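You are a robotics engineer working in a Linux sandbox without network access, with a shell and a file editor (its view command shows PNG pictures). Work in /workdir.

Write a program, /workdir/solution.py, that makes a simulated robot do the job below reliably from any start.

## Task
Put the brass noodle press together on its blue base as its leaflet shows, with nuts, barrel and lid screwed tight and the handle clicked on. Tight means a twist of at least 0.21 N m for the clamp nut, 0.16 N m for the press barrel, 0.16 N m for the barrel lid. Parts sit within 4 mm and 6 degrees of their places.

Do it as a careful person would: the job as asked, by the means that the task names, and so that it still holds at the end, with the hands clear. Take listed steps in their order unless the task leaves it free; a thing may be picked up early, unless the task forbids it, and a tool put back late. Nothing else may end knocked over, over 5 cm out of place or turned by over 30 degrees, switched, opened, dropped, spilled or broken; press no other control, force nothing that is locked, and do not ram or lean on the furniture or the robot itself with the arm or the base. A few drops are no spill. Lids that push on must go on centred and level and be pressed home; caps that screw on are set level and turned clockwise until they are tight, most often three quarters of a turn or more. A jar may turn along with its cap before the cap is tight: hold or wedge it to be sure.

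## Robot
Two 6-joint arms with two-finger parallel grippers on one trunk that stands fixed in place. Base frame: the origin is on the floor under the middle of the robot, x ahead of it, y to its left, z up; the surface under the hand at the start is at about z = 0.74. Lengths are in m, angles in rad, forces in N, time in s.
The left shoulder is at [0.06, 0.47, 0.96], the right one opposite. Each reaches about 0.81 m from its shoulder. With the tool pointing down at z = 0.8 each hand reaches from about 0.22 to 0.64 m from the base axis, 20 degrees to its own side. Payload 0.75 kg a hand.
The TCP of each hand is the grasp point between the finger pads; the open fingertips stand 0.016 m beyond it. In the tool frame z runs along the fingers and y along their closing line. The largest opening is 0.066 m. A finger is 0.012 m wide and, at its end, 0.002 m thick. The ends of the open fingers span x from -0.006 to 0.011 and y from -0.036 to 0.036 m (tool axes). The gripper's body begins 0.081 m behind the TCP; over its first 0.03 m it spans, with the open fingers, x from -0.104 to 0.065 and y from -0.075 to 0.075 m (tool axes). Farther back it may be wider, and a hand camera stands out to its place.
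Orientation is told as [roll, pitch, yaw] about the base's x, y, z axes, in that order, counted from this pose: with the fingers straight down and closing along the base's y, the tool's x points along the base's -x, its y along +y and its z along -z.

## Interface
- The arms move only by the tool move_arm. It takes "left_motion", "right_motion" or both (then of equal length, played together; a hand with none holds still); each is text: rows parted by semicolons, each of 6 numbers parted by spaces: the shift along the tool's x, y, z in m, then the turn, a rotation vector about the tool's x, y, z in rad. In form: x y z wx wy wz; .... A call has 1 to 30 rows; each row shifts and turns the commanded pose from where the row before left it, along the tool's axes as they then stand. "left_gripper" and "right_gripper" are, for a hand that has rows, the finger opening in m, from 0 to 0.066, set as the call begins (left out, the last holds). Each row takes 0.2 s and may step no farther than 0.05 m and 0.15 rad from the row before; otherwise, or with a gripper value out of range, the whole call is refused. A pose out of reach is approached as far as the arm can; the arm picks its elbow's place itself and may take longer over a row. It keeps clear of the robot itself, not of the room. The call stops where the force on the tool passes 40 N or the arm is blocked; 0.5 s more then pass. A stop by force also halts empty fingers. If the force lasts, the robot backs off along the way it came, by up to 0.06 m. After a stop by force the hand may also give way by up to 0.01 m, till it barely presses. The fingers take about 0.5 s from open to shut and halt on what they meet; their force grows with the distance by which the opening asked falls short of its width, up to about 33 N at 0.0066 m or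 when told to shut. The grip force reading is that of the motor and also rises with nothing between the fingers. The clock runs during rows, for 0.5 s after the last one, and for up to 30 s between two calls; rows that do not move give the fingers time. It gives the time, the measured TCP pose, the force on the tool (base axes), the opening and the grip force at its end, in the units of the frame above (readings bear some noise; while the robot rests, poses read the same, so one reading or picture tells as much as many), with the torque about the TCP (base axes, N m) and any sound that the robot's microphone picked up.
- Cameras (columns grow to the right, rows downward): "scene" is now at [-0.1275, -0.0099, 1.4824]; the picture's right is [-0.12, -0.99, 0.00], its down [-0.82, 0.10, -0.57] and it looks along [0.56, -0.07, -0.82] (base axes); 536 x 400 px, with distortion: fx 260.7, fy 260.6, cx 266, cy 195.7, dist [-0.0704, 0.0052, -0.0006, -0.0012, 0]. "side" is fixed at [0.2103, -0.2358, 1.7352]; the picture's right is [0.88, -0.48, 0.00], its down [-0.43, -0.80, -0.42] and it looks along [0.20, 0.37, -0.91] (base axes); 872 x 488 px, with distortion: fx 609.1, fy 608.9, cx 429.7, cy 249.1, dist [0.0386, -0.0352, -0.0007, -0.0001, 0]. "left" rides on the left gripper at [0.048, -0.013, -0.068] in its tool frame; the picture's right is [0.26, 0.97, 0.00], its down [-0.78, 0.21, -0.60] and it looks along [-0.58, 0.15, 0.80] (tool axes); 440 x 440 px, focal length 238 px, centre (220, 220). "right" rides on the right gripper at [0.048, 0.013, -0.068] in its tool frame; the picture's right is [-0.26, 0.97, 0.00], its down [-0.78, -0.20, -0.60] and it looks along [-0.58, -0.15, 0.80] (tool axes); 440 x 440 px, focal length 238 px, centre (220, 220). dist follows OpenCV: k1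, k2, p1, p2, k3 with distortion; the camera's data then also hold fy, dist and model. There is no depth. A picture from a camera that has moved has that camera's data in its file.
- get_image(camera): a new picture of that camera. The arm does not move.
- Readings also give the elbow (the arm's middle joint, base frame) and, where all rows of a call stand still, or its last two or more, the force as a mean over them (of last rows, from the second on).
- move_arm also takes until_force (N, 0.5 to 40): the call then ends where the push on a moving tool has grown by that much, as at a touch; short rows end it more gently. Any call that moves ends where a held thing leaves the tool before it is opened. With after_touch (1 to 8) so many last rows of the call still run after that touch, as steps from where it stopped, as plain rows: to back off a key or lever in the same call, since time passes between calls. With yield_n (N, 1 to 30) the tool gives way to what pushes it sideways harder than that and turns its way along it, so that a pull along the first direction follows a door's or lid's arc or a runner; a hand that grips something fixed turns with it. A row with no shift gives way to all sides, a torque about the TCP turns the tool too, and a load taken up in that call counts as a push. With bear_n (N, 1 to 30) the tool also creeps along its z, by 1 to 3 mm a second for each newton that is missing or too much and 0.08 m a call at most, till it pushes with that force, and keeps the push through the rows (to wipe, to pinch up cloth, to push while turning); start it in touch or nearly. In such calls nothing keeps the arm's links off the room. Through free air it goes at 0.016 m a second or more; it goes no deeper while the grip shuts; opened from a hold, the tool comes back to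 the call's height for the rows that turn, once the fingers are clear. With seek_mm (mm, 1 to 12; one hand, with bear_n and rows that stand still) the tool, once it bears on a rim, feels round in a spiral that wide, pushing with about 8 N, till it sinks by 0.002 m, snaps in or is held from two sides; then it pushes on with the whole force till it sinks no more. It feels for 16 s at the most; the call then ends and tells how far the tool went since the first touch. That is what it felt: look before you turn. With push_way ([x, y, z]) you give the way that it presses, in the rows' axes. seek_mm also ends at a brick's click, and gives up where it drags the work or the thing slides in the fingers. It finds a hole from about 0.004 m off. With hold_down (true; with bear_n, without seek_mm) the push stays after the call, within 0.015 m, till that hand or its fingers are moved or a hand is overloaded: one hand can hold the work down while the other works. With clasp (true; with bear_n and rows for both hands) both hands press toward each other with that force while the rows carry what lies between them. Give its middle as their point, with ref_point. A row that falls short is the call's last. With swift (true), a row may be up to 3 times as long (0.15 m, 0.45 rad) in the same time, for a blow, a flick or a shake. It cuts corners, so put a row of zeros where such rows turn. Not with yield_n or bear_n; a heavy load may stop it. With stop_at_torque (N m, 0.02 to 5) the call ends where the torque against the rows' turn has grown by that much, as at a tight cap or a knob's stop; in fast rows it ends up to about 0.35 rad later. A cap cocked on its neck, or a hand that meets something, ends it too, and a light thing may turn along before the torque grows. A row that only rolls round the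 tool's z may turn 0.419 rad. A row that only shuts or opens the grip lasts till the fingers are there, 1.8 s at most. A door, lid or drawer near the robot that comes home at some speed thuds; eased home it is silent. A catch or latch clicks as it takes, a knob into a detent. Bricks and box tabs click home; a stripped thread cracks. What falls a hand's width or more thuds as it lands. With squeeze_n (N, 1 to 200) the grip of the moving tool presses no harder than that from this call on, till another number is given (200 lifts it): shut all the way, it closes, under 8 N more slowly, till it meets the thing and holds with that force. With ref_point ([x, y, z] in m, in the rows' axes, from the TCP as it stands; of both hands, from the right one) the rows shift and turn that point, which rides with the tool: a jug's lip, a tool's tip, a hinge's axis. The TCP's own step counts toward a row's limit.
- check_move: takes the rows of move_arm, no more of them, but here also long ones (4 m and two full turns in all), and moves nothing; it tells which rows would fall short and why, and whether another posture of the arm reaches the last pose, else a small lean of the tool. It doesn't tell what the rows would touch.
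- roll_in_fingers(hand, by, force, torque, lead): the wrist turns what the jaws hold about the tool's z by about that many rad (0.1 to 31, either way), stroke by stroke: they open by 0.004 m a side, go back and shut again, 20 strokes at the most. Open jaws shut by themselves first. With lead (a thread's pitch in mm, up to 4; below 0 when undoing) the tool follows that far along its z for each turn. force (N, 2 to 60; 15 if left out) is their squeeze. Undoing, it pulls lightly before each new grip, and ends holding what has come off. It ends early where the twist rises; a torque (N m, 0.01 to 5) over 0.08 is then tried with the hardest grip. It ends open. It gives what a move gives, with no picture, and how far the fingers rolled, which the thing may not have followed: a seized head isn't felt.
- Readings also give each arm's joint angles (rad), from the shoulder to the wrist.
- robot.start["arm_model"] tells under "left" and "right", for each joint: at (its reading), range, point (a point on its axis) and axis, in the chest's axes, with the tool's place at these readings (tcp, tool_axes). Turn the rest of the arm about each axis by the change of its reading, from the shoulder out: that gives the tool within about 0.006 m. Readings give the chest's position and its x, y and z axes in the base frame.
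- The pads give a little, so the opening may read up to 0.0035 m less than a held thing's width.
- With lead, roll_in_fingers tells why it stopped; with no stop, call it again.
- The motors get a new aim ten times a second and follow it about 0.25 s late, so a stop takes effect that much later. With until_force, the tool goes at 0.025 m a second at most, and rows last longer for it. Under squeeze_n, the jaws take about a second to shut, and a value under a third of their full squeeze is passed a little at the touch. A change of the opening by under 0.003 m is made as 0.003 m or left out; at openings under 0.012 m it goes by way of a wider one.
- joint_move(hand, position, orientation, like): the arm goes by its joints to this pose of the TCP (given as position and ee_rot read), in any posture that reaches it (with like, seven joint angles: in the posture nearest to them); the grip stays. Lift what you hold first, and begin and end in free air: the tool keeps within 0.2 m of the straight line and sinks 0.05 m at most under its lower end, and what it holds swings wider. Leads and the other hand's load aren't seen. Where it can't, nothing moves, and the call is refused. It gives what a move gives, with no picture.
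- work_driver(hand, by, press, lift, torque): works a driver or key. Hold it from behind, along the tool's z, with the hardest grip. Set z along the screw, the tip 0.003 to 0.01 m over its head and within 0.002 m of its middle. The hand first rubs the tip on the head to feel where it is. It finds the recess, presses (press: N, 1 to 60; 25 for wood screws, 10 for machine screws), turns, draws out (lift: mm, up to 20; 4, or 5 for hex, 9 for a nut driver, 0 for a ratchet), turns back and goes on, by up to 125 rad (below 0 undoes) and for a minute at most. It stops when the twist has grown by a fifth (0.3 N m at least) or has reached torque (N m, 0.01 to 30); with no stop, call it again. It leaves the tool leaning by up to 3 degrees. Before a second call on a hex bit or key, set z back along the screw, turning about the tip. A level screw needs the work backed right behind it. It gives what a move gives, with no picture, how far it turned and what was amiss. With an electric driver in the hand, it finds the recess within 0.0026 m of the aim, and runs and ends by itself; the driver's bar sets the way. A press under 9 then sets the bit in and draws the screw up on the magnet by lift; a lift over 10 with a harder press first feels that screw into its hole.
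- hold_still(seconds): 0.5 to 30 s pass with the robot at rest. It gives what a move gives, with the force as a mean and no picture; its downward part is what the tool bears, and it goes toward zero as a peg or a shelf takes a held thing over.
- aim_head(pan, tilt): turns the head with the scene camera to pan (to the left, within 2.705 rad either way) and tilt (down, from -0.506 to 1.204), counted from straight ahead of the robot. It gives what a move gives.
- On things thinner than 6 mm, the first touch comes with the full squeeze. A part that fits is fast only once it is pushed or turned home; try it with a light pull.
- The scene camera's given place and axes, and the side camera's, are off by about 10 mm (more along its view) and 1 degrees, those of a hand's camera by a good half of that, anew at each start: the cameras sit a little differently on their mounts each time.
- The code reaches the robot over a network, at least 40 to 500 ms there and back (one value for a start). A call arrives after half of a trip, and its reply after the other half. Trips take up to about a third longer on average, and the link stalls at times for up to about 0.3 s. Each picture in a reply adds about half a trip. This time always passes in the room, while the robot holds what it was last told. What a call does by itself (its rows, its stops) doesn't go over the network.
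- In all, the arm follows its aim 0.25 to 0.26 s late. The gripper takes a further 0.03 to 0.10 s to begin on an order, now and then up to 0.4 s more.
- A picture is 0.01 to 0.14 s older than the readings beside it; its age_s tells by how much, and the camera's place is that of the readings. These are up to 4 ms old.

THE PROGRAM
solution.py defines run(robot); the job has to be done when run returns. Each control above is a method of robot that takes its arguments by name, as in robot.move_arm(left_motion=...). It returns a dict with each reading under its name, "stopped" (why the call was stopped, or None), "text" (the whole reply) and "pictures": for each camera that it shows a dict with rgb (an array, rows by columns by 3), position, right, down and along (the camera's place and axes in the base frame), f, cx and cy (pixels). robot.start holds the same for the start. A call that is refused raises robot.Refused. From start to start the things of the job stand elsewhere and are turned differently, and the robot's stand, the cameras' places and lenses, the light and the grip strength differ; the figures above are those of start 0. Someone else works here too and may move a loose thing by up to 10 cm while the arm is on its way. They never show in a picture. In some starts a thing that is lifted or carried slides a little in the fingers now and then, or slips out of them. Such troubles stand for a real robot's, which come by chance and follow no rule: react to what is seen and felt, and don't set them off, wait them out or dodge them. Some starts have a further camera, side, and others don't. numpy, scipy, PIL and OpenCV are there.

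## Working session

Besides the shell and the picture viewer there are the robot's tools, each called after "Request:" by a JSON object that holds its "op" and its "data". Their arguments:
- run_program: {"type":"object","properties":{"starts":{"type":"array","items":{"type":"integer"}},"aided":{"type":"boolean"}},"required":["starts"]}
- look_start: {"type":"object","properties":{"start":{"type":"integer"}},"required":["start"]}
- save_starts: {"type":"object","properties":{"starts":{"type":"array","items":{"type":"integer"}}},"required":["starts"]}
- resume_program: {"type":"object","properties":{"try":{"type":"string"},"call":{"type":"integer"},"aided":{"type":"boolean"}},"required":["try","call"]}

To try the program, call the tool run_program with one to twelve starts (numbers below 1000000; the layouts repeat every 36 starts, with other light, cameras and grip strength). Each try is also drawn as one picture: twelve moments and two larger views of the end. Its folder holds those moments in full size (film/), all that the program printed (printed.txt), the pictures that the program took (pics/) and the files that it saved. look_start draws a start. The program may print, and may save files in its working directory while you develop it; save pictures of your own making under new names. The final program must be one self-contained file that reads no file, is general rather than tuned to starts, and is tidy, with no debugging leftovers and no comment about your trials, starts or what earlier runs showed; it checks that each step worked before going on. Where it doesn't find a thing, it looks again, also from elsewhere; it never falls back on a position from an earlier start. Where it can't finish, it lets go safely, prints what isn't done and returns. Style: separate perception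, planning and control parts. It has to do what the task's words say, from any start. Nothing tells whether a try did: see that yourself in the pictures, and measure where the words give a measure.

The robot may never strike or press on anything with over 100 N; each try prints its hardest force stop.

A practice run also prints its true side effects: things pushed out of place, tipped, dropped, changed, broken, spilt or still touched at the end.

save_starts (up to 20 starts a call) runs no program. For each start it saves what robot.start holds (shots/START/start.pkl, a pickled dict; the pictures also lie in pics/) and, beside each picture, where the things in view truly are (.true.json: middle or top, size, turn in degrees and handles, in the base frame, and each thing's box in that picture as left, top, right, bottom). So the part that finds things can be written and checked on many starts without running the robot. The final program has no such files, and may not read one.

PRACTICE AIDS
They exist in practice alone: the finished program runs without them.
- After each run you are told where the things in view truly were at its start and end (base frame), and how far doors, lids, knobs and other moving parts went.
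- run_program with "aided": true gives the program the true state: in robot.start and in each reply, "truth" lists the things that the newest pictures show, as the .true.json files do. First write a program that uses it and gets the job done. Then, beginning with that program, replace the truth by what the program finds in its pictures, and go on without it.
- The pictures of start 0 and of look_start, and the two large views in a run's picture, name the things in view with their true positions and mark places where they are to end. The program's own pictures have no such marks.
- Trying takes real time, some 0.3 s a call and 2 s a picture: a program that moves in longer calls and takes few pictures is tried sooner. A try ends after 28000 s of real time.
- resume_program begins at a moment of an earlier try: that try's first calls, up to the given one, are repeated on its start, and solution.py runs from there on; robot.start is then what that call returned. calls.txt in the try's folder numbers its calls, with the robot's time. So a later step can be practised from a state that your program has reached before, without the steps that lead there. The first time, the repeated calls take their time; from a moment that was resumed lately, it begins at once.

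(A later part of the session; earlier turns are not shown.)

```bash
cd /workdir && cat src/c_w_find.py
```

```text
# ======================================================================================
# Perception: finding things whose place is not known
# ======================================================================================

PARTS = ("base", "dish", "bridge", "nut 1", "nut 2", "die", "barrel", "plunger", "lid", "handle")
BYSTANDERS = ("leaflet", "stand", "spreader", "cap", "knob")
IN_HAND_SPREAD = np.r_[1.5 * DEG, 2.5 * DEG, 1.5 * DEG, 1.2 * MM, 0.5 * MM, 1.2 * MM]
SEATED_SPREAD = np.r_[[1.5 * DEG] * 3, [1.2 * MM] * 3]
LYING = {"barrel": pose(rot_y(96 * DEG), (0, 0, 31.6 * MM)), "plunger": pose(rot_y(96 * DEG), (0, 0, 18.5 * MM))}


def has_tint(rgb, tint):
    """Which colours are of a tint; glare passes for brass too."""
    red, green, blue = np.moveaxis(np.log(rgb.astype(float) + 6), -1, 0)
    warm, yellow, glare = red - green, green - blue, rgb[..., 1] > 243
    return {"grey": (np.abs(warm) < 0.12) & (np.abs(yellow) < 0.15),
            "brass": (yellow > 0.11) & (yellow > 1.85 * warm) | glare,
            "wood": (warm > 0.08) & (yellow > warm * 0.8) & (yellow < 0.45),
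            "blue": (warm < -0.06) & (yellow < -0.05),
            "cool": (warm < 0.05) & (yellow < 0.03),
            "red": (warm > 0.3) & (yellow < 0.2)}[tint]


def blue_plate(view):
    """The pose of the patch of blue on the table that is as large as the press's base, or None."""
    step = 3 * MM
    grid = np.stack(np.meshgrid(np.arange(0.15, 0.85, step), np.arange(-0.55, 0.55, step), [TABLE + 0.015]), -1)[:, :, 0]
    uv = view.project(grid)
    blue = (has_tint(sample(view.rgb, uv), "blue") & view.sees(uv)).astype(np.uint8)
    blue = cv2.morphologyEx(cv2.morphologyEx(blue, cv2.MORPH_CLOSE, np.ones((5, 5))), cv2.MORPH_OPEN, np.ones((3, 3)))
    count, labels, stats, _ = cv2.connectedComponentsWithStats(blue)
    misfit = np.abs(np.log(stats[1:, cv2.CC_STAT_AREA] * step ** 2 / (0.2 * 0.123)))
    if count < 2 or misfit.min() > 0.6:
        return None
    (x, y), (a, b), angle = cv2.minAreaRect((grid[labels == 1 + misfit.argmin()][:, :2] / MM).astype(np.float32))
    return pose(rot_z((angle + (90 if a < b else 0)) * DEG), (x * MM, y * MM, TABLE))


class Sweep:
    """The level edges that several views show, laid onto a grid over the table."""
    STEP = 2 * MM

    def __init__(self, views, low, high):
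        self.views, self.levels = views, {}
        axes = [np.arange(a, b, self.STEP) for a, b in zip(low, high)]
        self.grid = np.stack(np.meshgrid(*axes, [TABLE], indexing="ij"), -1)[:, :, 0].astype(np.float32)

    def level(self, height):
        """Per cell at this height, edge strength as a complex number whose angle is twice the edge's."""
        if height not in self.levels:
            total, weights = np.zeros(self.grid.shape[:2], np.complex64), np.full(self.grid.shape[:2], 0.5)
            for view in self.views:
                uv = view.project(self.grid + UP * height)
                near = view.sees(uv) & (np.linalg.norm(self.grid - view.camera[:3, 3], axis=-1) < 0.55)
                (ux, vx), (uy, vy) = (np.gradient(uv, axis=i)[near].T for i in (0, 1))
                a, b, c = sample(view.soft_tensor, uv[near]).T
                xx, yy = a * ux * ux + b * ux * vx + c * vx * vx, a * uy * uy + b * uy * vy + c * vy * vy
                xy = 2 * a * ux * uy + b * (ux * vy + uy * vx) + 2 * c * vx * vy
                weight = np.minimum(np.abs(ux * vy - uy * vx), 5)
                total[near] += weight * (yy - xx - 1j * xy) / (xx + yy + 1e-12) * (a + c) / (a + c + EDGE_LEVEL ** 2)
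                weights[near] += weight
            self.levels[height] = total / weights
        return self.levels[height]

    def scores(self, shape, T):
        """For each cell, how well the level edges of a shape at T, shifted there, are borne out."""
        eye = apply(inverse(T), shape.middle(T) + 0.5 * UP)
        edges = shape.edges(eye)
        edges = moved_edges(T, edges[~shape.hides(edges[:, :3], eye)])
        edges = edges[np.abs(unit(edges[:, 3:6])[:, 2]) < 0.4]
        edges = edges[::1 + len(edges) // 70]
        tangents = edges[:, 3] + 1j * edges[:, 4]
        shares = edges[:, 6] * np.abs(tangents)
        factors = np.complex64(shares / shares.sum() * np.exp(-2j * np.angle(tangents)))
        score = np.zeros(self.grid.shape[:2], np.complex64)
        for factor, point in zip(factors, edges[:, :3]):
            cell = np.round(point[:2] / self.STEP).astype(int)
            here, there = (tuple(slice(max(0, d), max(0, n + min(0, d))) for d, n in zip(sign * cell, score.shape))
                           for sign in (-1, 1))
            score[here] += factor * self.level(round(point[2] / (3 * MM)) * 3 * MM)[there]
        return score.real

    def candidates(self, shape, rest, yaws, count):
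        """The likeliest poses of a shape that rests on the table as given, turned by any of `yaws`."""
        poses = [pose(rot_z(yaw)) @ rest for yaw in yaws]
        best, which = np.full(self.grid.shape[:2], -1.0), np.zeros(self.grid.shape[:2], int)
        for i, T in enumerate(poses):
            score = self.scores(shape, T)
            which[score > best] = i
            best = np.maximum(best, score)
        peaks = np.argwhere((best == cv2.dilate(best, np.ones((13, 13)))) & (best > 0.12))
        peaks = peaks[np.argsort(-best[tuple(peaks.T)])[:count]]
        return [shifted(poses[which[i, j]], self.grid[i, j]) for i, j in peaks]


def resting_ways(kind):
    """The ways in which a thing may rest on the table: its pose there and the turns to try."""
    shape = SHAPES[kind]
    if kind == "leaflet":
        return [(np.eye(4), np.arange(-120, -59, 1.5) * DEG)]
    ways = [(np.eye(4), np.arange(0, shape.period, 5 * MM / shape.radius) if shape.period else [0.0])]
    if kind in LYING:
        ways.append((LYING[kind], np.arange(0, 360, 5) * DEG))
    return ways


class Finder:
    """Finds things in views, and follows the parts from picture to picture."""

    def __init__(self, world):
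        self.world = world

    def parts(self):
        return [t for t in self.world.known() if t.name in PARTS]

    def colours(self, view, shape, T, skip):
        """The colours at the visible points of a shape's patch."""
        points = apply(T, shape.patch[~shape.hides(shape.patch, apply(inverse(T), view.camera[:3, 3]))])
        uv = view.project(points[~self.world.hidden(view, points, skip)])
        return sample(view.rgb, uv[view.sees(uv)])

    def tint_share(self, views, shape, T, skip):
        counts = [(has_tint(c, shape.tint).sum(), len(c)) for c in (self.colours(v, shape, T, skip) for v in views)]
        right, seen = np.array([1 / norm(v.camera[:3, 3] - T[:3, 3]) ** 2 for v in views]) @ counts
        return right / (seen + 1e-6)

    def is_free(self, shape, T):
        """Whether a shape at T keeps out of all known things."""
        def pierces(a, A, b, B):
            points = apply(inverse(B) @ A, np.vstack([a.fixed_edges[:, :3], a.patch]))
            return np.min([s.distance(points) for s in b.solids]) < -0.9 * MM
        return not any(pierces(shape, T, t.shape, t.pose()) or pierces(t.shape, t.pose(), shape, T)
                       for t in self.world.known())

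    @staticmethod
    def best_views(views, shape, T, count=6):
        def worth(view):
            local = shape.outline(inverse(view.camera) @ T)
            return (view.sees(view.pixels(local)) / (local * local).sum(1)).mean()
        return [v for v in sorted(views, key=worth, reverse=True)[:count] if worth(v) > 0]

    def rate(self, views, shape, T, reach, skip=None):
        """Refines a likely pose; returns its score, from edges and tint, and the better pose."""
        views = self.best_views(views, shape, T)
        if not views:
            return 0.0, T
        turn = min(reach, 0.012) / max(shape.radius, shape.height) if shape.period or not is_upright(T) else 0.0
        score, T = self.world.search(views, shape, T, reach, turn, skip)
        return score * min(1.0, self.tint_share(views, shape, T, skip) / 0.7), T

    def offers(self, sweep, kind, shape, level=0.0):
        """Likely poses of a thing that stands `level` over the table, with their scores."""
        for rest, yaws in resting_ways(kind):
            for T in sweep.candidates(shape, raised(rest, level), yaws, 5 if len(yaws) > 1 else 12):
                if self.is_free(shape, T):
                    yield self.rate(sweep.views, shape, T, 0.03 if kind == "leaflet" else 5 * MM)

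    def find(self, things, views, low, high, least, level=0.0):
        """Gives places to the unknown things that the views show in a box, standing `level` over the table."""
        things = [t for t in things if not t.known]
        sweep = Sweep(views, low, high)
        offers = [(score, T, kind) for kind in sorted({t.kind for t in things})
                  for score, T in self.offers(sweep, kind, SHAPES[kind], level)]
        for score, T, kind in sorted(offers, key=lambda offer: -offer[0]):
            thing = next((t for t in things if t.kind == kind and not t.known), None)
            if thing and score > least and self.is_free(thing.shape, T):
                self.world.put(thing, T, on_table_spread(2.5 * MM, 2 * DEG, 2 * MM if level else 0))

    def find_on_table(self, things, views, low, high):
        """Takes the plain things first, and the faint ones once these have set the cameras right."""
        self.find(things, views, low, high, 0.6)
        self.world.refit(views, self.parts())
        self.find(things, views, low, high, 0.45)
        self.world.refit(views, [t for t in self.parts() if t in things or t.name == "base"])

    def find_press(self, views):
        """Finds the base anew, with what is built on it, near where it was."""
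        base = self.world["base"]
        last, on_it = base.pose(), [t for t in self.parts() if t.parent is base]
        base.local = None
        sweep = Sweep(views, last[:2, 3] - 0.24, last[:2, 3] + 0.24)
        offers = self.offers(sweep, "base", base.shape.joined([(t.shape, t.local) for t in on_it]))
        score, T = max(offers, key=lambda offer: offer[0], default=(0.0, None))
        base.local = last
        if score > 0.4:
            self.world.put(base, spun(T, np.pi * (T[:3, 0] @ last[:3, 0] < 0)), on_table_spread(2.5 * MM, 2 * DEG))
            self.world.refit(views, [t for t in self.parts() if not t.missed])

    def outline_table(self, views, low, high):
        """Notes how far the table reaches: over the wood that the views agree on, and under all things."""
        grid = Sweep(views, low, high).grid[::3, ::3]
        votes = np.zeros((2,) + grid.shape[:2])
        for view in views:
            uv = view.project(grid)
            seen = view.sees(uv) & (np.linalg.norm(grid - view.camera[:3, 3], axis=-1) < 0.55)
            votes += seen & has_tint(sample(view.rgb, uv), "wood"), seen
        wood = cv2.morphologyEx(np.uint8(votes[0] >= np.maximum(2, 0.8 * votes[1])), cv2.MORPH_OPEN, np.ones((5, 5)))
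        feet = np.vstack([t.shape.outline(t.pose()) for t in self.parts()])
        self.world.table = cv2.convexHull(np.float32(np.vstack([grid[wood > 0], feet])[:, :2]))

    def align(self, view, thing, reach, turn):
        """Fits a camera whose pose may be far off to one thing; tells whether that worked."""
        _, T = self.world.search([view], thing.shape, thing.pose(), reach, turn, thing)
        return bool(self.world.update(view, [thing], [(thing, T)], 4 + 40 * reach, least=0.45))

    def _guess_in_hand(self, view, thing):
        """Where a held thing lies if it has slid or swung between the pads, else None."""
        frame = view.hand.pose() @ pose(rot_x(np.pi / 2), PINCH)
        near, _ = self.world.search([view], thing.shape, thing.pose(), 1.5 * MM, 2 * DEG, thing, frame)
        far, T = self.world.search([view], thing.shape, thing.pose(), 14 * MM, 20 * DEG, thing, frame)
        return T if far > max(1.35 * near, 0.4) else None

    def follow(self, view):
        """Updates the parts from a picture, and marks those that aren't where they were."""
        world, parts, base = self.world, self.parts(), self.world["base"]
        world.loosen(base, on_table_spread(0.15 * MM, 0.05 * DEG))
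        for thing in parts:
            if thing.parent is view.hand:
                world.loosen(thing, IN_HAND_SPREAD / 2)
                T = self._guess_in_hand(view, thing)
                if T is not None:
                    world.put(thing, T, IN_HAND_SPREAD * 1.5, view.hand)
        gone = [t for t in parts if t.missed or self.is_absent(view, t)]
        for spread in (3.0, 6.0):
            matched = world.update(view, [t for t in parts if t not in gone], spread=spread)
            if any(not t.held for t in matched):
                break

        def unseen(things, length):
            near = [t for t in things if norm(t.place - view.camera[:3, 3]) < 0.3]
            return sum(t.seen for t in near) > length and not any(t in matched for t in things)

        base.missed |= base in gone or unseen([base] + [t for t in parts if t.parent is base], 500)
        for thing in parts:
            if thing.parent is None and thing is not base and (thing in gone or unseen([thing], 150)):
                thing.missed = not self.confirm(view, thing, thing.pose(), on_table_spread(2 * MM, 2 * DEG))

    def is_absent(self, view, thing):
        """Whether the bare table shows where a thing is thought to be."""
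        colours = self.colours(view, thing.shape, thing.pose(), thing)
        return (len(colours) > 12 and norm(thing.place - view.camera[:3, 3]) < 0.35
                and has_tint(colours, thing.shape.tint).mean() < 0.15 and has_tint(colours, "wood").mean() > 0.5)

    def confirm(self, view, thing, T, spread, parent=None, reach=0.012):
        """Looks for a thing close to T; if it is there, its estimate starts anew from the picture."""
        turn = reach / max(thing.shape.radius, thing.shape.height) if thing.shape.period or not is_upright(T) else 0.0
        score, T = self.world.search([view], thing.shape, T, reach, turn, thing)
        tints = has_tint(self.colours(view, thing.shape, T, thing), thing.shape.tint)
        if score < 0.4 or len(tints) > 8 and tints.mean() < 0.4:
            return False
        self.world.put(thing, T, spread, parent)
        self.world.update(view, [t for t in self.parts() if not t.missed], spread=2.0)
        return thing.match > 0.3
```

```bash
cd /workdir && cat src/d_plan.py
```

```text
# ======================================================================================
# Planning: grasps, strokes and paths that are in reach and clear of things
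# ======================================================================================

WRIST_REACH = 0.603
SPIN_STEP = 10 * DEG
TILTS = np.arange(-45, 48, 7.5) * DEG
APPROACH = 0.035
EASY = 5.0
BEAM_CORNER, BEAM_ROOM = np.array([0.159, 0.825]), 0.029


class Seat:
    """Where a part belongs on the base, by the heights of its underside in mm.

    It comes to rest at `rests` and is screwed or pressed from there to `home`. On its way down it
    passes `gates`: each a height and the part whose middle it has to meet there.
    """

    def __init__(self, home, rests, gates, x=0.0, pitch=0.0):
        self.home, self.rests, self.x, self.pitch = home * MM, rests * MM, x * MM, pitch * MM
        self.gates = [(height * MM, guide) for height, guide in gates]


SEATS = {
    "dish": Seat(17, 17, [(21, "base")]),
    "bridge": Seat(85, 85, [(109, "base")]),
    "nut 1": Seat(95, 104, [(109, "base")], x=-POST_X, pitch=1.25),
    "nut 2": Seat(95, 104, [(109, "base")], x=POST_X, pitch=1.25),
    "die": Seat(95, 95, [(101.7, "bridge")]),
    "barrel": Seat(97, 101, [(111, "bridge")], pitch=2),
    "plunger": Seat(111, 111, [(192, "barrel")]),
    "lid": Seat(180, 184, [(237.5, "plunger"), (222, "plunger"), (192, "barrel")], pitch=2),
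    "handle": Seat(225, 230.5, [(237.5, "plunger")]),
}


class Grasp:
    """A tool pose in a thing's own frame; `tilt` leans the fingers about their closing line."""

    def __init__(self, width, opening, height, tilt, yaw=0.0, aside=0.0, floor=0.0, cost=0.0):
        R = rot_z(yaw) @ rot_y(-tilt) @ TOOL_DOWN
        tip_depth = -((finger_points(0, 1) - PINCH) @ R[2]).min()
        point = rot_z(yaw) @ (0, aside * MM, max(height * MM, floor * MM + tip_depth + 1.8 * MM))
        self.tool = pose(R, point - R @ PINCH)
        self.width, self.opening, self.cost = width * MM, opening * MM, cost
        self.body = gripper_points(self.opening)

    def as_held(self, thing):
        """This grasp as it has turned out for a thing in the hand."""
        actual = copy.copy(self)
        actual.tool = inverse(thing.local)
        return actual


@functools.cache
def grasps_for(kind, lying):
    if lying:
        width, opening, heights = {"barrel": (44.4, 62, (48, 36, 60, 72)), "plunger": (10.8, 30, (40, 60))}[kind]
        return [Grasp(width, opening, h, t, floor=-np.inf, cost=abs(h - heights[0]) / 40)
                for h in heights for t in np.r_[-135:-40:9, 45:136:9] * DEG]
    if kind == "dish":
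        return [Grasp(2, 22, 14, t, aside=50.7 * s) for t in TILTS for s in (-1, 1)]
    if kind == "bridge":
        return ([Grasp(58, 66, 5, t) for t in TILTS]
                + [Grasp(50.6, 64, 13, t, yaw * DEG, floor=8.5, cost=1.5)
                   for t in TILTS[3:-2] for yaw in (-50, -25, 25, 50)])
    if kind == "handle":
        return [Grasp(28, 46, 17, t, yaw * DEG, cost=abs(yaw) / 50) for t in TILTS for yaw in (0, -25, 25)]
    width, opening, height = {"nut": (29.5, 44, 8.5), "die": (40.8, 55, 12), "barrel": (44.4, 62, 76),
                              "plunger": (10.8, 34, 106), "lid": (55.6, 66, 10)}[kind]
    return [Grasp(width, opening, height, t) for t in TILTS]


def alike_poses(shape, T):
    """The poses in which a thing looks as it does at T, clockwise."""
    if not is_upright(T):
        level = np.arctan2(-T[2, 1], -T[2, 0])
        return [spun(T, level + side + roll * DEG) for side in (0, np.pi) for roll in (0, -15, 15, -30, 30, -42, 42)]
    return [spun(T, -a) for a in np.arange(0, 2 * np.pi - 1e-6, shape.period or SPIN_STEP)]


class Stance:
    """A tool pose with its joints, how awkward it is, and how far it can turn a thing clockwise."""

    def __init__(self, tool=None, joints=None, cost=np.inf):
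        self.tool, self.joints, self.cost, self.stroke = tool, joints, cost, 0.0


class Place:
    """A pose of a thing that is approached from `rise` above, with the best stance for each way to hold it."""

    def __init__(self, planner, thing, T, rise=APPROACH, seat=None):
        self.planner, self.thing, self.T, self.rise, self.seat = planner, thing, T, rise, seat
        self.obstacles, self.itself = planner.obstacles(thing), [(thing.shape, inverse(T))]
        self.stance = functools.cache(self._best_stance)

    def _best_stance(self, hand, grasp):
        ring = [self.planner.stance(hand, T @ grasp.tool, grasp.body, self) for T in alike_poses(self.thing.shape, self.T)]
        if self.seat and self.seat.pitch:
            for first, stance in enumerate(ring):
                for a, b in itertools.pairwise(ring[first:] + ring[:first]):
                    if max(a.cost, b.cost) == np.inf or np.abs(a.joints - b.joints).max() > 0.6:
                        break
                    stance.stroke += SPIN_STEP
            for stance in ring:
                stance.cost = stance.cost / 2 + (150 * DEG / (stance.stroke + 25 * DEG)) ** 2
        return min(ring, key=lambda s: s.cost)


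class Move:
    """One hand takes a thing at `start` with a grasp, and brings it to `goal`."""

    def __init__(self, cost, hand=None, grasp=None, start=None, goal=None):
        self.cost, self.hand, self.grasp, self.start, self.goal = cost, hand, grasp, start, goal


class Planner:
    def __init__(self, world):
        self.world = world
        self.imagined, self.failed = {}, []

    @contextlib.contextmanager
    def imagining(self, poses):
        """Plans as if things stood at these poses, or were gone where the pose is None."""
        before, self.imagined = self.imagined, self.imagined | poses
        try:
            yield
        finally:
            self.imagined = before

    def obstacles(self, skip=None):
        poses = {t: self.imagined.get(t, t.pose()) for t in self.world.known() if t is not skip}
        return [(t.shape, inverse(T)) for t, T in poses.items() if T is not None]

    @staticmethod
    def gap(points, room, obstacles):
        least = np.inf
        for shape, back in obstacles:
            local = apply(back, points)
            near = (np.hypot(local[:, 0], local[:, 1]) < shape.radius + 0.06) & (local[:, 2] < shape.height + 0.06)
            if near.any():
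                least = min(least, (shape.distance(local[near]) - room[near]).min())
        return least

    def clearance(self, hand, joints, body, obstacles):
        """The least gap from the forearm and a `body` of points in tool axes to things, the table and the robot's beam."""
        elbow, wrist, tool = arm_links(hand.name, joints)
        beam = np.linalg.norm(np.maximum(apply(tool, body[0])[:, ::2] - BEAM_CORNER, 0), axis=1).min() - BEAM_ROOM
        points = np.vstack([apply(hand.true_pose(joints), body[0]), np.linspace(wrist, elbow, 8)])
        room = np.r_[body[1], np.full(8, 0.035)]
        return min(beam, (points[:, 2] - TABLE - room).min(), self.gap(points, room, obstacles))

    @staticmethod
    def strain(hand, joints):
        """How near a posture is to the ends of the arm's reach and of its joints."""
        slack = WRIST_REACH - norm(arm_links(hand.name, joints)[1] - SHOULDER[hand.name])
        if slack < 0.005 or joints[2] > 2.55 or not within_limits(joints, 0.07):
            return np.inf
        return (max(0, 0.03 - slack) / 0.018) ** 2 + (max(0, 0.65 - joints[4]) / 0.25) ** 2 + 0.1 * joints[3] ** 2

    def stance(self, hand, tool, body, place):
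        """Rates a tool pose at a place."""
        if norm(tool[:3, 3] - HAND_LENGTH * tool[:3, 2] - SHOULDER[hand.name]) > WRIST_REACH + 0.015:
            return Stance()
        low = hand.joints_to_reach(tool, rounds=1)
        if self.strain(hand, low) == np.inf:
            return Stance()
        high = hand.joints_to_reach(raised(tool, place.rise), rounds=1)
        cost = max(self.strain(hand, low), self.strain(hand, high))
        if cost == np.inf or np.abs(high - low).max() > 0.6 + 6 * place.rise:
            return Stance()
        if min(self.clearance(hand, q, body, place.obstacles + place.itself) for q in (low, high)) <= 0:
            return Stance()
        gap = min(self.gap(apply(T, body[0]), body[1], place.obstacles) for T in (tool, raised(tool, place.rise / 2)))
        cost += (angle_between(tool[:3, 2], -UP) / (32 * DEG)) ** 2 + max(0, 1 - gap / 0.006) ** 2 + 0.02 * low[5] ** 2
        for other, T in self.failed:
            off = twist_between(T, tool)
            cost += 1.5 * (other is hand) * max(0, 1 - norm(off[:3]) / (40 * DEG) - norm(off[3:]) / 0.08)
        return Stance(tool, low, cost)

    def viewpoint(self, hand, point, turn):
        """Joint angles from which a hand's camera looks down at a point of the table, or None."""
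        outward = (point - SHOULDER[hand.name]) * (1, 1, 0)
        R = rot_z(heading(outward) + MIRROR[hand.name] * turn) @ TOOL_DOWN
        body, obstacles = gripper_points(OPEN), self.obstacles()
        for height, back in itertools.product((0.22, 0.27, 0.32), (0, 0.04, 0.08)):
            place = point + 0.02 * R[:, 0] - unit(outward) * (back + max(0, norm(outward) - 0.51))
            joints = hand.joints_to_reach(pose(R, np.r_[place[:2], TABLE + height]))
            if self.strain(hand, joints) < EASY and self.clearance(hand, joints, body, obstacles) > 0.025:
                return joints
        return None

    def seat_pose(self, name, height):
        return self.world["base"].pose() @ pose(p=(SEATS[name].x, 0, height))

    def seat_place(self, part):
        seat = SEATS[part.name]
        return Place(self, part, self.seat_pose(part.name, seat.rests), seat.gates[0][0] - seat.rests + 0.008, seat)

    def transfer(self, thing, start, goal, bound=np.inf):
        """The cheapest move of a thing between two places, if it costs less than `bound`."""
        best = Move(bound)
        for hand in self.world.hands.values():
            for grasp in grasps_for(thing.kind, not (is_upright(start.T) and is_upright(goal.T))):
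                cost = grasp.cost + start.stance(hand, grasp).cost
                if cost < best.cost:
                    cost += goal.stance(hand, grasp).cost
                    if cost < best.cost:
                        best = Move(cost, hand, grasp, start, goal)
        return best if best.hand else Move(np.inf)

    def room_at(self, thing, T, obstacles):
        """The room round a thing that is put on the table at T; none if it comes near the table's edge."""
        points = thing.shape.outline(T)[::3]
        if any(cv2.pointPolygonTest(self.world.table, (float(x), float(y)), True) < 0.015 for x, y, _ in points):
            return 0.0
        return min(self.gap(points, np.zeros(len(points)), obstacles), 0.05)

    def free_spots(self, thing, near, rests, count=30):
        """Poses on the table, spread apart, where a thing can rest as in one of `rests`; near and roomy ones first."""
        rated, spots, obstacles = [], [], self.obstacles(thing)
        for x, y in itertools.product(near[0] + np.arange(-0.24, 0.25, 0.015), near[1] + np.arange(-0.3, 0.31, 0.015)):
            for rest in rests:
                T = shifted(rest, np.r_[np.array([x, y]) - thing.shape.middle(rest)[:2], TABLE])
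                room = self.room_at(thing, T, obstacles)
                if room > 0.012:
                    rated.append((norm((x, y) - near[:2]) - 3 * room, T))
        for _, T in sorted(rated, key=lambda r: r[0]):
            if all(norm((T - other)[:3, 3]) > 0.035 or norm((T - other)[:3, :3]) > 0.1 for other in spots):
                spots.append(T)
                if len(spots) == count * len(rests):
                    break
        return spots

    @staticmethod
    def rest_like(thing, T):
        """How a thing rests on the table if it is put down much as it is turned at T."""
        return pose(levelled(T)[:3, :3]) if is_upright(T) else pose(rot_z(heading(T[:3, 2]))) @ LYING[thing.kind]

    def _first_move(self, part, stop_cost):
        """The first move on the cheapest way to a part's seat, with up to two stops on the table."""
        here, seat = Place(self, part, part.pose()), self.seat_place(part)
        lying = not is_upright(here.T)
        best = Move(np.inf) if lying else self.transfer(part, here, seat)
        total, enough = best.cost, stop_cost + EASY + (stop_cost + EASY) * lying
        if total < enough or not self._can_take(part, here, np.inf):
            return best
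        midway = np.array([0.5 * here.T[0, 3] + 0.15, 0.4 * (here.T[1, 3] + seat.T[1, 3])])
        yaws = [heading(midway - s[:2]) for s in SHOULDER.values()] + [heading(here.T[:3, 0])]
        for T in self.free_spots(part, midway, [pose(rot_z(yaw)) for yaw in (yaws if part.shape.period else [0.0])]):
            standing = Place(self, part, T)
            rest = stop_cost + self.transfer(part, standing, seat, total - stop_cost).cost
            if rest < total:
                first = self.transfer(part, here, standing, total - rest)
                ways = [(first.cost + rest, first)]
                for laid in self._laid_towards_shoulders(part, T) if lying else []:
                    first = self.transfer(part, here, laid, total - rest - stop_cost)
                    if first.hand:
                        second = self.transfer(part, laid, standing, total - rest - stop_cost - first.cost)
                        ways.append((first.cost + stop_cost + second.cost + rest, first))
                total, best = min(ways + [(total, best)], key=lambda way: way[0])
            if total < enough:
                break
        return best

    def _laid_towards_shoulders(self, part, spot):
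        for shoulder in SHOULDER.values():
            T = pose(rot_z(heading(shoulder - spot[:3, 3]))) @ LYING[part.kind]
            T = shifted(T, spot[:3, 3] - part.shape.middle(T) * (1, 1, 0))
            if self.room_at(part, T, self.obstacles(part)) > 0.012:
                yield Place(self, part, T)

    def _can_take(self, part, place, bound):
        return any(place.stance(hand, grasp).cost < bound
                   for grasp in grasps_for(part.kind, not is_upright(place.T)) for hand in self.world.hands.values())

    def _stays_in_reach(self, part, T):
        """Whether a part at T can be taken once the press is built up as far as it will be by then."""
        earlier = itertools.takewhile(lambda name: name != part.name, SEATS)
        with self.imagining({self.world[name]: self.seat_pose(name, SEATS[name].home) for name in earlier}):
            return self._can_take(part, Place(self, part, T), 1.5 * EASY)

    def _moves_aside(self, part):
        here = Place(self, part, part.pose())
        if self._can_take(part, here, np.inf):
            for T in self.free_spots(part, part.place - (0.08, 0, 0), [self.rest_like(part, here.T)], 50):
                move = self.transfer(part, here, Place(self, part, T), 2 * EASY)
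                if move.hand and self._stays_in_reach(part, T):
                    yield move

    def next_move(self, part, stop_cost):
        """The next move towards seating a part; it shifts another part if that is in the way or will be shut in."""
        later = [self.world[name] for name in list(SEATS)[list(SEATS).index(part.name) + 1:]]
        later = [t for t in later if t.known and t.parent is None]
        for other in later:
            if not self._stays_in_reach(other, other.pose()):
                for move in self._moves_aside(other):
                    return move
        move = self._first_move(part, stop_cost)
        if move.hand:
            return move
        for other in sorted(later, key=lambda t: min(norm(t.place - part.place), norm(t.place[:2] - (0.35, 0))))[:4]:
            with self.imagining({other: None}):
                helps = self._first_move(part, 4 * EASY).hand
            for move in itertools.islice(self._moves_aside(other), 12) if helps else []:
                with self.imagining({other: move.goal.T}):
                    if self._first_move(part, 4 * EASY).hand:
                        return move
        raise Trouble("no hand can bring the %s to its seat" % part.name)

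    def way_down(self, thing, hand, grasp):
        """A free place on the table where a hand can leave the thing that it holds."""
        T = thing.pose()

        def cost(place):
            return (place.stance(hand, grasp).cost + 4 * norm((place.T - T)[:2, 3])
                    - 30 * self.room_at(thing, place.T, place.obstacles))

        spots = self.free_spots(thing, T[:3, 3], [self.rest_like(thing, T)], 60)
        best = min((Place(self, thing, spot) for spot in spots), key=cost, default=None)
        if best is None or cost(best) == np.inf:
            raise Trouble("there is no room to put down the %s" % thing.name)
        return best

    def hold_in_place(self, part):
        """The best way to take hold of a part on its seat, all the way home."""
        seat = SEATS[part.name]
        place = Place(self, part, self.seat_pose(part.name, seat.home), seat.rests - seat.home + 0.012, seat)
        moves = [Move(grasp.cost + place.stance(hand, grasp).cost, hand, grasp, place)
                 for hand in self.world.hands.values() for grasp in grasps_for(part.kind, False)]
        best = min(moves, key=lambda move: move.cost)
        if best.cost == np.inf:
            raise Trouble("no hand can get at the %s" % part.name)
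        return best

    @staticmethod
    def joint_path(waypoints):
        path = []
        for a, b in zip(waypoints, waypoints[1:]):
            count = int(np.abs((b - a) * (4.5, 4, 3, 1.1, 1.4, 1)).max() / 0.14) + 1
            path += list(np.linspace(a, b, count + 1)[1:]) + [b]
        return path[:-1]

    def route(self, hand, goal, body, obstacles, lowest, room=0.02):
        """Joint angles from the present posture to `goal`, as low as keeps clear of things, but over `lowest`."""
        ends = [hand.joints, goal]
        tools = [forward(hand.name, q) for q in ends]
        gaps = [self.clearance(hand, q, body, obstacles) for q in ends]
        best, lowest = (-np.inf, None), max(lowest, min(T[2, 3] for T in tools))
        for height, inward in ((h, i) for i in (0, 0.1, 0.2) for h in np.arange(lowest, lowest + 0.43, 0.035) if h < TABLE + 0.45):
            vias = []
            for q, T in zip(ends, tools):
                if height > T[2, 3] or inward:
                    vias.append(self.lifted(hand, q, max(0, height - T[2, 3]), 0))
            if inward:
                vias[1:1] = [self.lifted(hand, q, 0, inward) for q in vias]
            path = self.joint_path([ends[0]] + vias + [goal])
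            spare = np.inf
            for q in path:
                tip = forward(hand.name, q)[:3, 3]
                needed = min([room] + [g - 0.001 + 0.15 * norm(tip - T[:3, 3]) for g, T in zip(gaps, tools)])
                spare = min(spare, self.clearance(hand, q, body, obstacles) - max(needed, min(0, *gaps)))
                if spare < best[0]:
                    break
            if spare >= 0:
                return path
            best = max(best, (spare, path), key=lambda b: b[0])
        if best[0] < -0.5 * room:
            raise Trouble("no clear way for the %s hand" % hand.name)
        return best[1]

    @staticmethod
    def lifted(hand, joints, up, inward):
        T = forward(hand.name, joints)
        toward = unit((SHOULDER[hand.name] - T[:3, 3]) * (1, 1, 0))
        q = joints_for(hand.name, shifted(T, UP * up + toward * inward))
        if q[2] < 0.55:
            q[1] -= (0.55 - q[2]) / 2
            q[2] = 0.55
        if np.abs(q - joints)[3:].max() > 1.0:
            q[3:] = joints[3:]
        return np.clip(q, JOINT_LOW + 0.05, JOINT_HIGH - 0.05)
```

```bash
cd /workdir && cat src/e_control.py src/g_job.py
```

```text
# ======================================================================================
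# Control: the robot's calls, and arms that make up for sag and friction
# ======================================================================================

JOINT_STIFFNESS = np.array([43.0, 265.0, 227.0, 10.4, 37.0, 10.4])
SAG_PER_LEVER = 0.045


def friction(q):
    """How far each joint's command must lead it before it moves."""
    shoulder, elbow = np.abs(gravity_levers(q))
    return np.array([0.0045, 0.002 + 0.024 * shoulder, 0.003 + 0.018 * elbow, 0.002, 0.002, 0.006])


def rows_text(rows):
    return "; ".join(" ".join("%.5f" % v for v in row) for row in rows)


class Link:
    """Calls the robot and keeps the hand models' readings up to date."""

    def __init__(self, robot, world):
        self.robot, self.world, self.reply = robot, world, robot.start
        self.sounds = ""

    def call(self, name, **arguments):
        try:
            self.reply = getattr(self.robot, name)(**arguments)
        except self.robot.Refused as refusal:
            raise Trouble("%s was refused: %s" % (name, refusal))
        self.sounds += str(self.reply.get("heard", ""))
        for hand, model in self.world.hands.items():
            model.joints = joints_for(hand, read_pose(self.reply, hand))
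            model.opening = self.reply[hand + "_width"]
        return self.reply

    def stopped_by(self, words):
        return words in (self.reply["stopped"] or "")

    def picture(self, camera):
        return self.robot.get_image(camera=camera)["pictures"][camera]


class Arm:
    """Moves one hand to true poses. `command` follows the robot's own aim, as joint angles."""

    def __init__(self, name, link):
        self.name, self.link, self.model = name, link, link.world.hands[name]
        self.bias = np.zeros(6)
        self.forget_command()

    @property
    def joints(self):
        return self.model.joints

    @property
    def opening(self):
        return self.model.opening

    def pose(self):
        return self.model.pose()

    def _rest(self, q):
        """The command under which the arm would hang at q with no friction at work."""
        aim = q + self.bias
        aim[1:3] -= SAG_PER_LEVER * np.array(gravity_levers(q))
        return aim

    def forget_command(self):
        self.bias = np.zeros(6)
        self.command = self._rest(self.joints)

    def send(self, commands, grip=None, **options):
        """Plays joint commands as rows; returns False if the robot ended them early."""
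        if grip is not None:
            options[self.name + "_gripper"] = float(np.clip(grip, 0, OPEN))
        rows, aims = [], []
        at = forward(self.name, self.command)
        for q in commands:
            goal = forward(self.name, q)
            twist = twist_between(at, goal)
            count = int(max(norm(twist[:3]) / 0.145, norm(twist[3:]) / 0.048)) + 1
            for _ in range(count):
                rows.append(np.r_[twist[3:] @ at[:3, :3], twist[:3] @ at[:3, :3]] / count)
                at = nudged(at, twist / count)
                aims.append(at)
        for first in range(0, len(rows), 30):
            reply = self.link.call("move_arm", **{self.name + "_motion": rows_text(rows[first:first + 30])}, **options)
            self.command = joints_for(self.name, aims[:first + 30][-1])
            if reply["stopped"] or "out of reach" in reply["text"]:
                self.forget_command()
                return False
        return True

    def follow(self, path, free=True, **options):
        """Takes the joints along a path, leading each by its friction; learns the sag if the way is free."""
        before = last = self.joints
        lead, commands = np.zeros(6), []
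        for q in path:
            lead = np.clip(0.5 * lead + (q - last) / 0.0012, -1, 1)
            commands.append(self._rest(q) + lead * friction(q))
            last = q
        if not self.send(commands, **options):
            return False
        if free and not self.bears():
            slack, band = self.command - self._rest(self.joints), friction(last)
            moved = (np.abs(self.joints - before) > 0.002) & (np.abs(lead) > 0.99)
            self.bias += np.where(moved, 0.65 * (slack - lead * band), slack - np.clip(slack, -band, band))
        return True

    def move(self, T, step=0.03, **options):
        path = straight_path(self.name, self.joints, self.model.joints_to_reach(T), step)
        return self.follow(path, **options)

    def settle(self, T, within=0.5 * MM, point=(0, 0, TIP), tries=5):
        """Corrects until a point of the tool is at its place; returns the miss."""
        for attempt in range(tries + 1):
            now = self.pose()
            miss = (apply(now, point) - apply(T, point)) * (1, 1, 0.5)
            miss = max(norm(miss), 0.07 * norm(twist_between(now, T)[:3]))
            if miss < within or attempt == tries or self.bears():
                return miss
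            self.follow([self.model.joints_to_reach(T)])

    def bears(self):
        """Whether the tool presses down harder than friction can account for."""
        return self.link.reply[self.name + "_contact_force"][2] > 9

    def load_offset(self, force):
        """How far the command must lead the joints for the tool to push with this force."""
        here = forward(self.name, self.joints)[:3, 3]
        levers = np.array([forward(self.name, self.joints + d)[:3, 3] - here for d in np.eye(6) * 1e-4]) / 1e-4
        return levers @ force / JOINT_STIFFNESS

    def relax(self):
        """Stops pushing on whatever the tool touches."""
        self.send([self._rest(self.joints)])

    def push(self, tools, force, **options):
        """Follows tool poses in touch with something, pushing down with about `force`."""
        offset = self.load_offset(-UP * force)
        return self.follow([self.model.joints_to_reach(T) + offset for T in tools], free=False, **options)

    def grip(self, opening):
        self.send([self.command] * 3, grip=opening)
        return self.opening

    def twist(self):
        """The torque with which the tool turns clockwise about the upright."""
        return self.link.reply[self.name + "_torque"][2]

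    def look(self):
        return self.link.world.view_from(self.model, self.link.picture(self.name))


# ======================================================================================
# The job
# ======================================================================================

SURVEY = {
    "left": [((0, 0), (0, 1.0, -1.0)), ((-0.13, 0.18), (-0.8, 0.6)), ((0.06, 0.2), (-0.9,))],
    "right": [((0, 0), (0, 1.0, -1.0)), ((0.1, -0.26), (-0.9, 0.5)), ((-0.15, -0.15), (0.8, -0.9)), ((-0.08, -0.38), (0,))],
}
SURVEY_BOX = np.array([(-0.35, -0.62), (0.35, 0.42)])
TRIES_PER_PART = 10


class Job:
    def __init__(self, robot):
        self.world = World(robot.start, PARTS + BYSTANDERS)
        self.link, self.finder, self.planner = Link(robot, self.world), Finder(self.world), Planner(self.world)
        self.fitter = Fitter(self.link, self.finder, self.planner)
        self.base, self.done = self.world["base"], []
        for name, hand in self.world.hands.items():
            self.world.calibrate_mount(hand, [View(robot.start["pictures"][name])])

    def spot_base(self):
        for arm in self.fitter.arms.values():
            self.fitter.park(arm)
        for pan, tilt in ((0, 0.85), (0.3, 0.75), (-0.3, 1.0)):
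            self.link.call("aim_head", pan=pan, tilt=tilt)
            T = blue_plate(View(self.link.picture("scene")))
            if T is not None:
                self.world.put(self.base, T, on_table_spread(0.015, 3 * DEG))
                return
        raise Trouble("the blue base is not to be seen")

    def go_and_look(self, hand, point, turns):
        """Takes a hand to each of some viewpoints over a point, and yields its arm there."""
        for turn in turns:
            joints = self.planner.viewpoint(hand, np.r_[point[:2], TABLE], turn)
            if joints is not None:
                arm = self.fitter.use(hand)
                self.fitter.travel(arm, joints, OPEN)
                yield arm

    def survey(self):
        """Sets both hands' cameras right on the base, and finds what lies round it."""
        self.spot_base()
        views = []
        for name, ((_, turns), *others) in SURVEY.items():
            hand, aligned = self.world.hands[name], 0
            for arm in self.go_and_look(hand, self.base.place, turns):
                view = arm.look()
                if self.finder.align(view, self.base, *((0.015, 3 * DEG) if aligned else (0.055, 9 * DEG))):
                    views, aligned = views + [view], aligned + 1
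            if aligned < 2:
                raise Trouble("the %s camera does not find the base" % name)
            for offset, turns in others:
                views += [self.fitter.look(arm) for arm in self.go_and_look(hand, self.base.place[:2] + offset, turns)]
        middle = self.base.place[:2]
        self.finder.find([self.world["leaflet"]], views, middle + (0.12, -0.3), middle + (0.45, 0.3), 0.3)
        self.finder.find_on_table([self.world[n] for n in PARTS + BYSTANDERS[1:]], views, *middle + SURVEY_BOX)
        self.finder.outline_table(views, *middle + SURVEY_BOX)

    def missing(self):
        return [t for t in map(self.world.things.get, PARTS) if not t.known or t.missed]

    def nearer_hand(self, point):
        return min(self.world.hands.values(), key=lambda h: norm(SHOULDER[h.name][:2] - point[:2]))

    def views_round(self, point, turns):
        return [self.fitter.look(arm) for arm in self.go_and_look(self.nearer_hand(point), point, turns)]

    def review_press(self):
        """Takes fresh looks at the press, which a hand may have pushed."""
        self.world.loosen(self.base, on_table_spread(3 * MM, 2 * DEG))
        for arm in self.go_and_look(self.nearer_hand(self.base.place), self.base.place, (-0.7, 0.7)):
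            view = arm.look()
            self.finder.align(view, self.base, 8 * MM, 3 * DEG)
            self.finder.follow(view)

    def find_missing(self):
        """Looks for lost parts: round where they were, then on the press, then all over the table."""
        for shift in (0, -0.08):
            if self.base.missed:
                self.finder.find_press(self.views_round(self.base.place + (shift, 0, 0), (0, 1.1, -1.1)))
        if self.base.missed:
            raise Trouble("the base is not to be found")
        for part in self.missing():
            if part.known and part.missed:
                last, part.local = part.place, None
                views, box = self.views_round(last, (0, 1.1, -1.1)), last[:2] + [[-0.17], [0.17]]
                self.finder.find_on_table([part], views, *box)
                if not part.known and norm((last - self.base.place)[:2]) < 0.2:
                    self.find_on_press(part, views, box)
        middle = self.base.place[:2]
        for offset in ((0.12, -0.3), (-0.12, -0.3), (-0.17, -0.05), (0.15, 0), (0.1, 0.22), (-0.14, 0.22)):
            unknown = [t for t in self.missing() if not t.known]
            if unknown:
                views = self.views_round(middle + offset, (0.6, -0.6))
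                self.finder.find_on_table(unknown, views, *middle + offset + [[-0.2], [0.2]])
        for part in self.missing():
            raise Trouble("the %s is not to be found" % part.name)

    def find_on_press(self, part, views, box):
        seat = SEATS[part.name]
        for view in views:
            if not part.known:
                T = self.planner.seat_pose(part.name, seat.rests)
                self.finder.confirm(view, part, T, SEATED_SPREAD, self.base, 3 * MM)
        for level in (0.015, 0.0195, 0.094):
            if not part.known:
                self.finder.find([part], views, *box, 0.5, level)

    def seat(self, part):
        """Brings a part onto its seat, by way of the table where one grasp will not do."""
        fitter, seat = self.fitter, SEATS[part.name]
        for stops in range(8):
            self.find_missing()
            if fitter.is_seated(part):
                return
            move = self.planner.next_move(part, 2.5 + 1.5 * stops)
            arm = fitter.pick(move)
            if not move.goal.seat:
                fitter.put_down(arm, move.goal)
                continue
            stance = fitter.insert(arm, move.goal)
            if seat.pitch:
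                fitter.start_thread(arm, part, stance.stroke)
            else:
                if seat.home < seat.rests:
                    fitter.click_home(arm, part)
                fitter.let_go(arm)
            fitter.inspect(arm, part, {seat.rests, seat.home} if not seat.pitch else {seat.rests})
        raise Trouble("the %s does not get to its seat" % part.name)

    def fit(self, part):
        fitter, seat = self.fitter, SEATS[part.name]
        self.seat(part)
        if seat.pitch:
            fitter.screw_home(part)
        elif fitter.height_of(part) > seat.home + 2.5 * MM:
            move = self.planner.hold_in_place(part)
            arm = fitter.approach(move, move.start.rise)
            fitter.take_hold(arm, part, part.pose() @ move.grasp.tool)
            fitter.click_home(arm, part)
            fitter.let_go(arm)
            fitter.inspect(arm, part, {seat.rests, seat.home})
            if fitter.height_of(part) > seat.home + 2.5 * MM:
                raise Trouble("the %s does not click home" % part.name)
        self.done.append(part.name)

    def persist(self, step, tries):
        """Does a step, and after a trouble gets the hands clear and begins it again."""
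        at_press = False
        for attempt in range(tries):
            try:
                if at_press:
                    self.review_press()
                return step()
            except Trouble as trouble:
                if attempt == tries - 1:
                    raise
                print("Once more, since %s." % trouble)
                at_press = self.base.known and any(
                    norm((arm.pose()[:3, 3] - self.base.place)[:2]) < 0.1 for arm in self.fitter.arms.values())
                self.clear_hands()

    def clear_hands(self):
        for attempt in range(6):
            with contextlib.suppress(Trouble):
                return self.fitter.recover(last_resort=attempt > 3)

    def run(self):
        try:
            self.persist(self.survey, 3)
            for name in SEATS:
                self.persist(functools.partial(self.fit, self.world[name]), TRIES_PER_PART)
            print("The press is put together.")
        except Trouble as trouble:
            print("Given up, since %s. Not done: %s." % (trouble, ", ".join(n for n in SEATS if n not in self.done)))
            self.clear_hands()
        for arm in self.fitter.arms.values():
            with contextlib.suppress(Trouble):
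                self.fitter.park(arm)


def run(robot):
    Job(robot).run()
```

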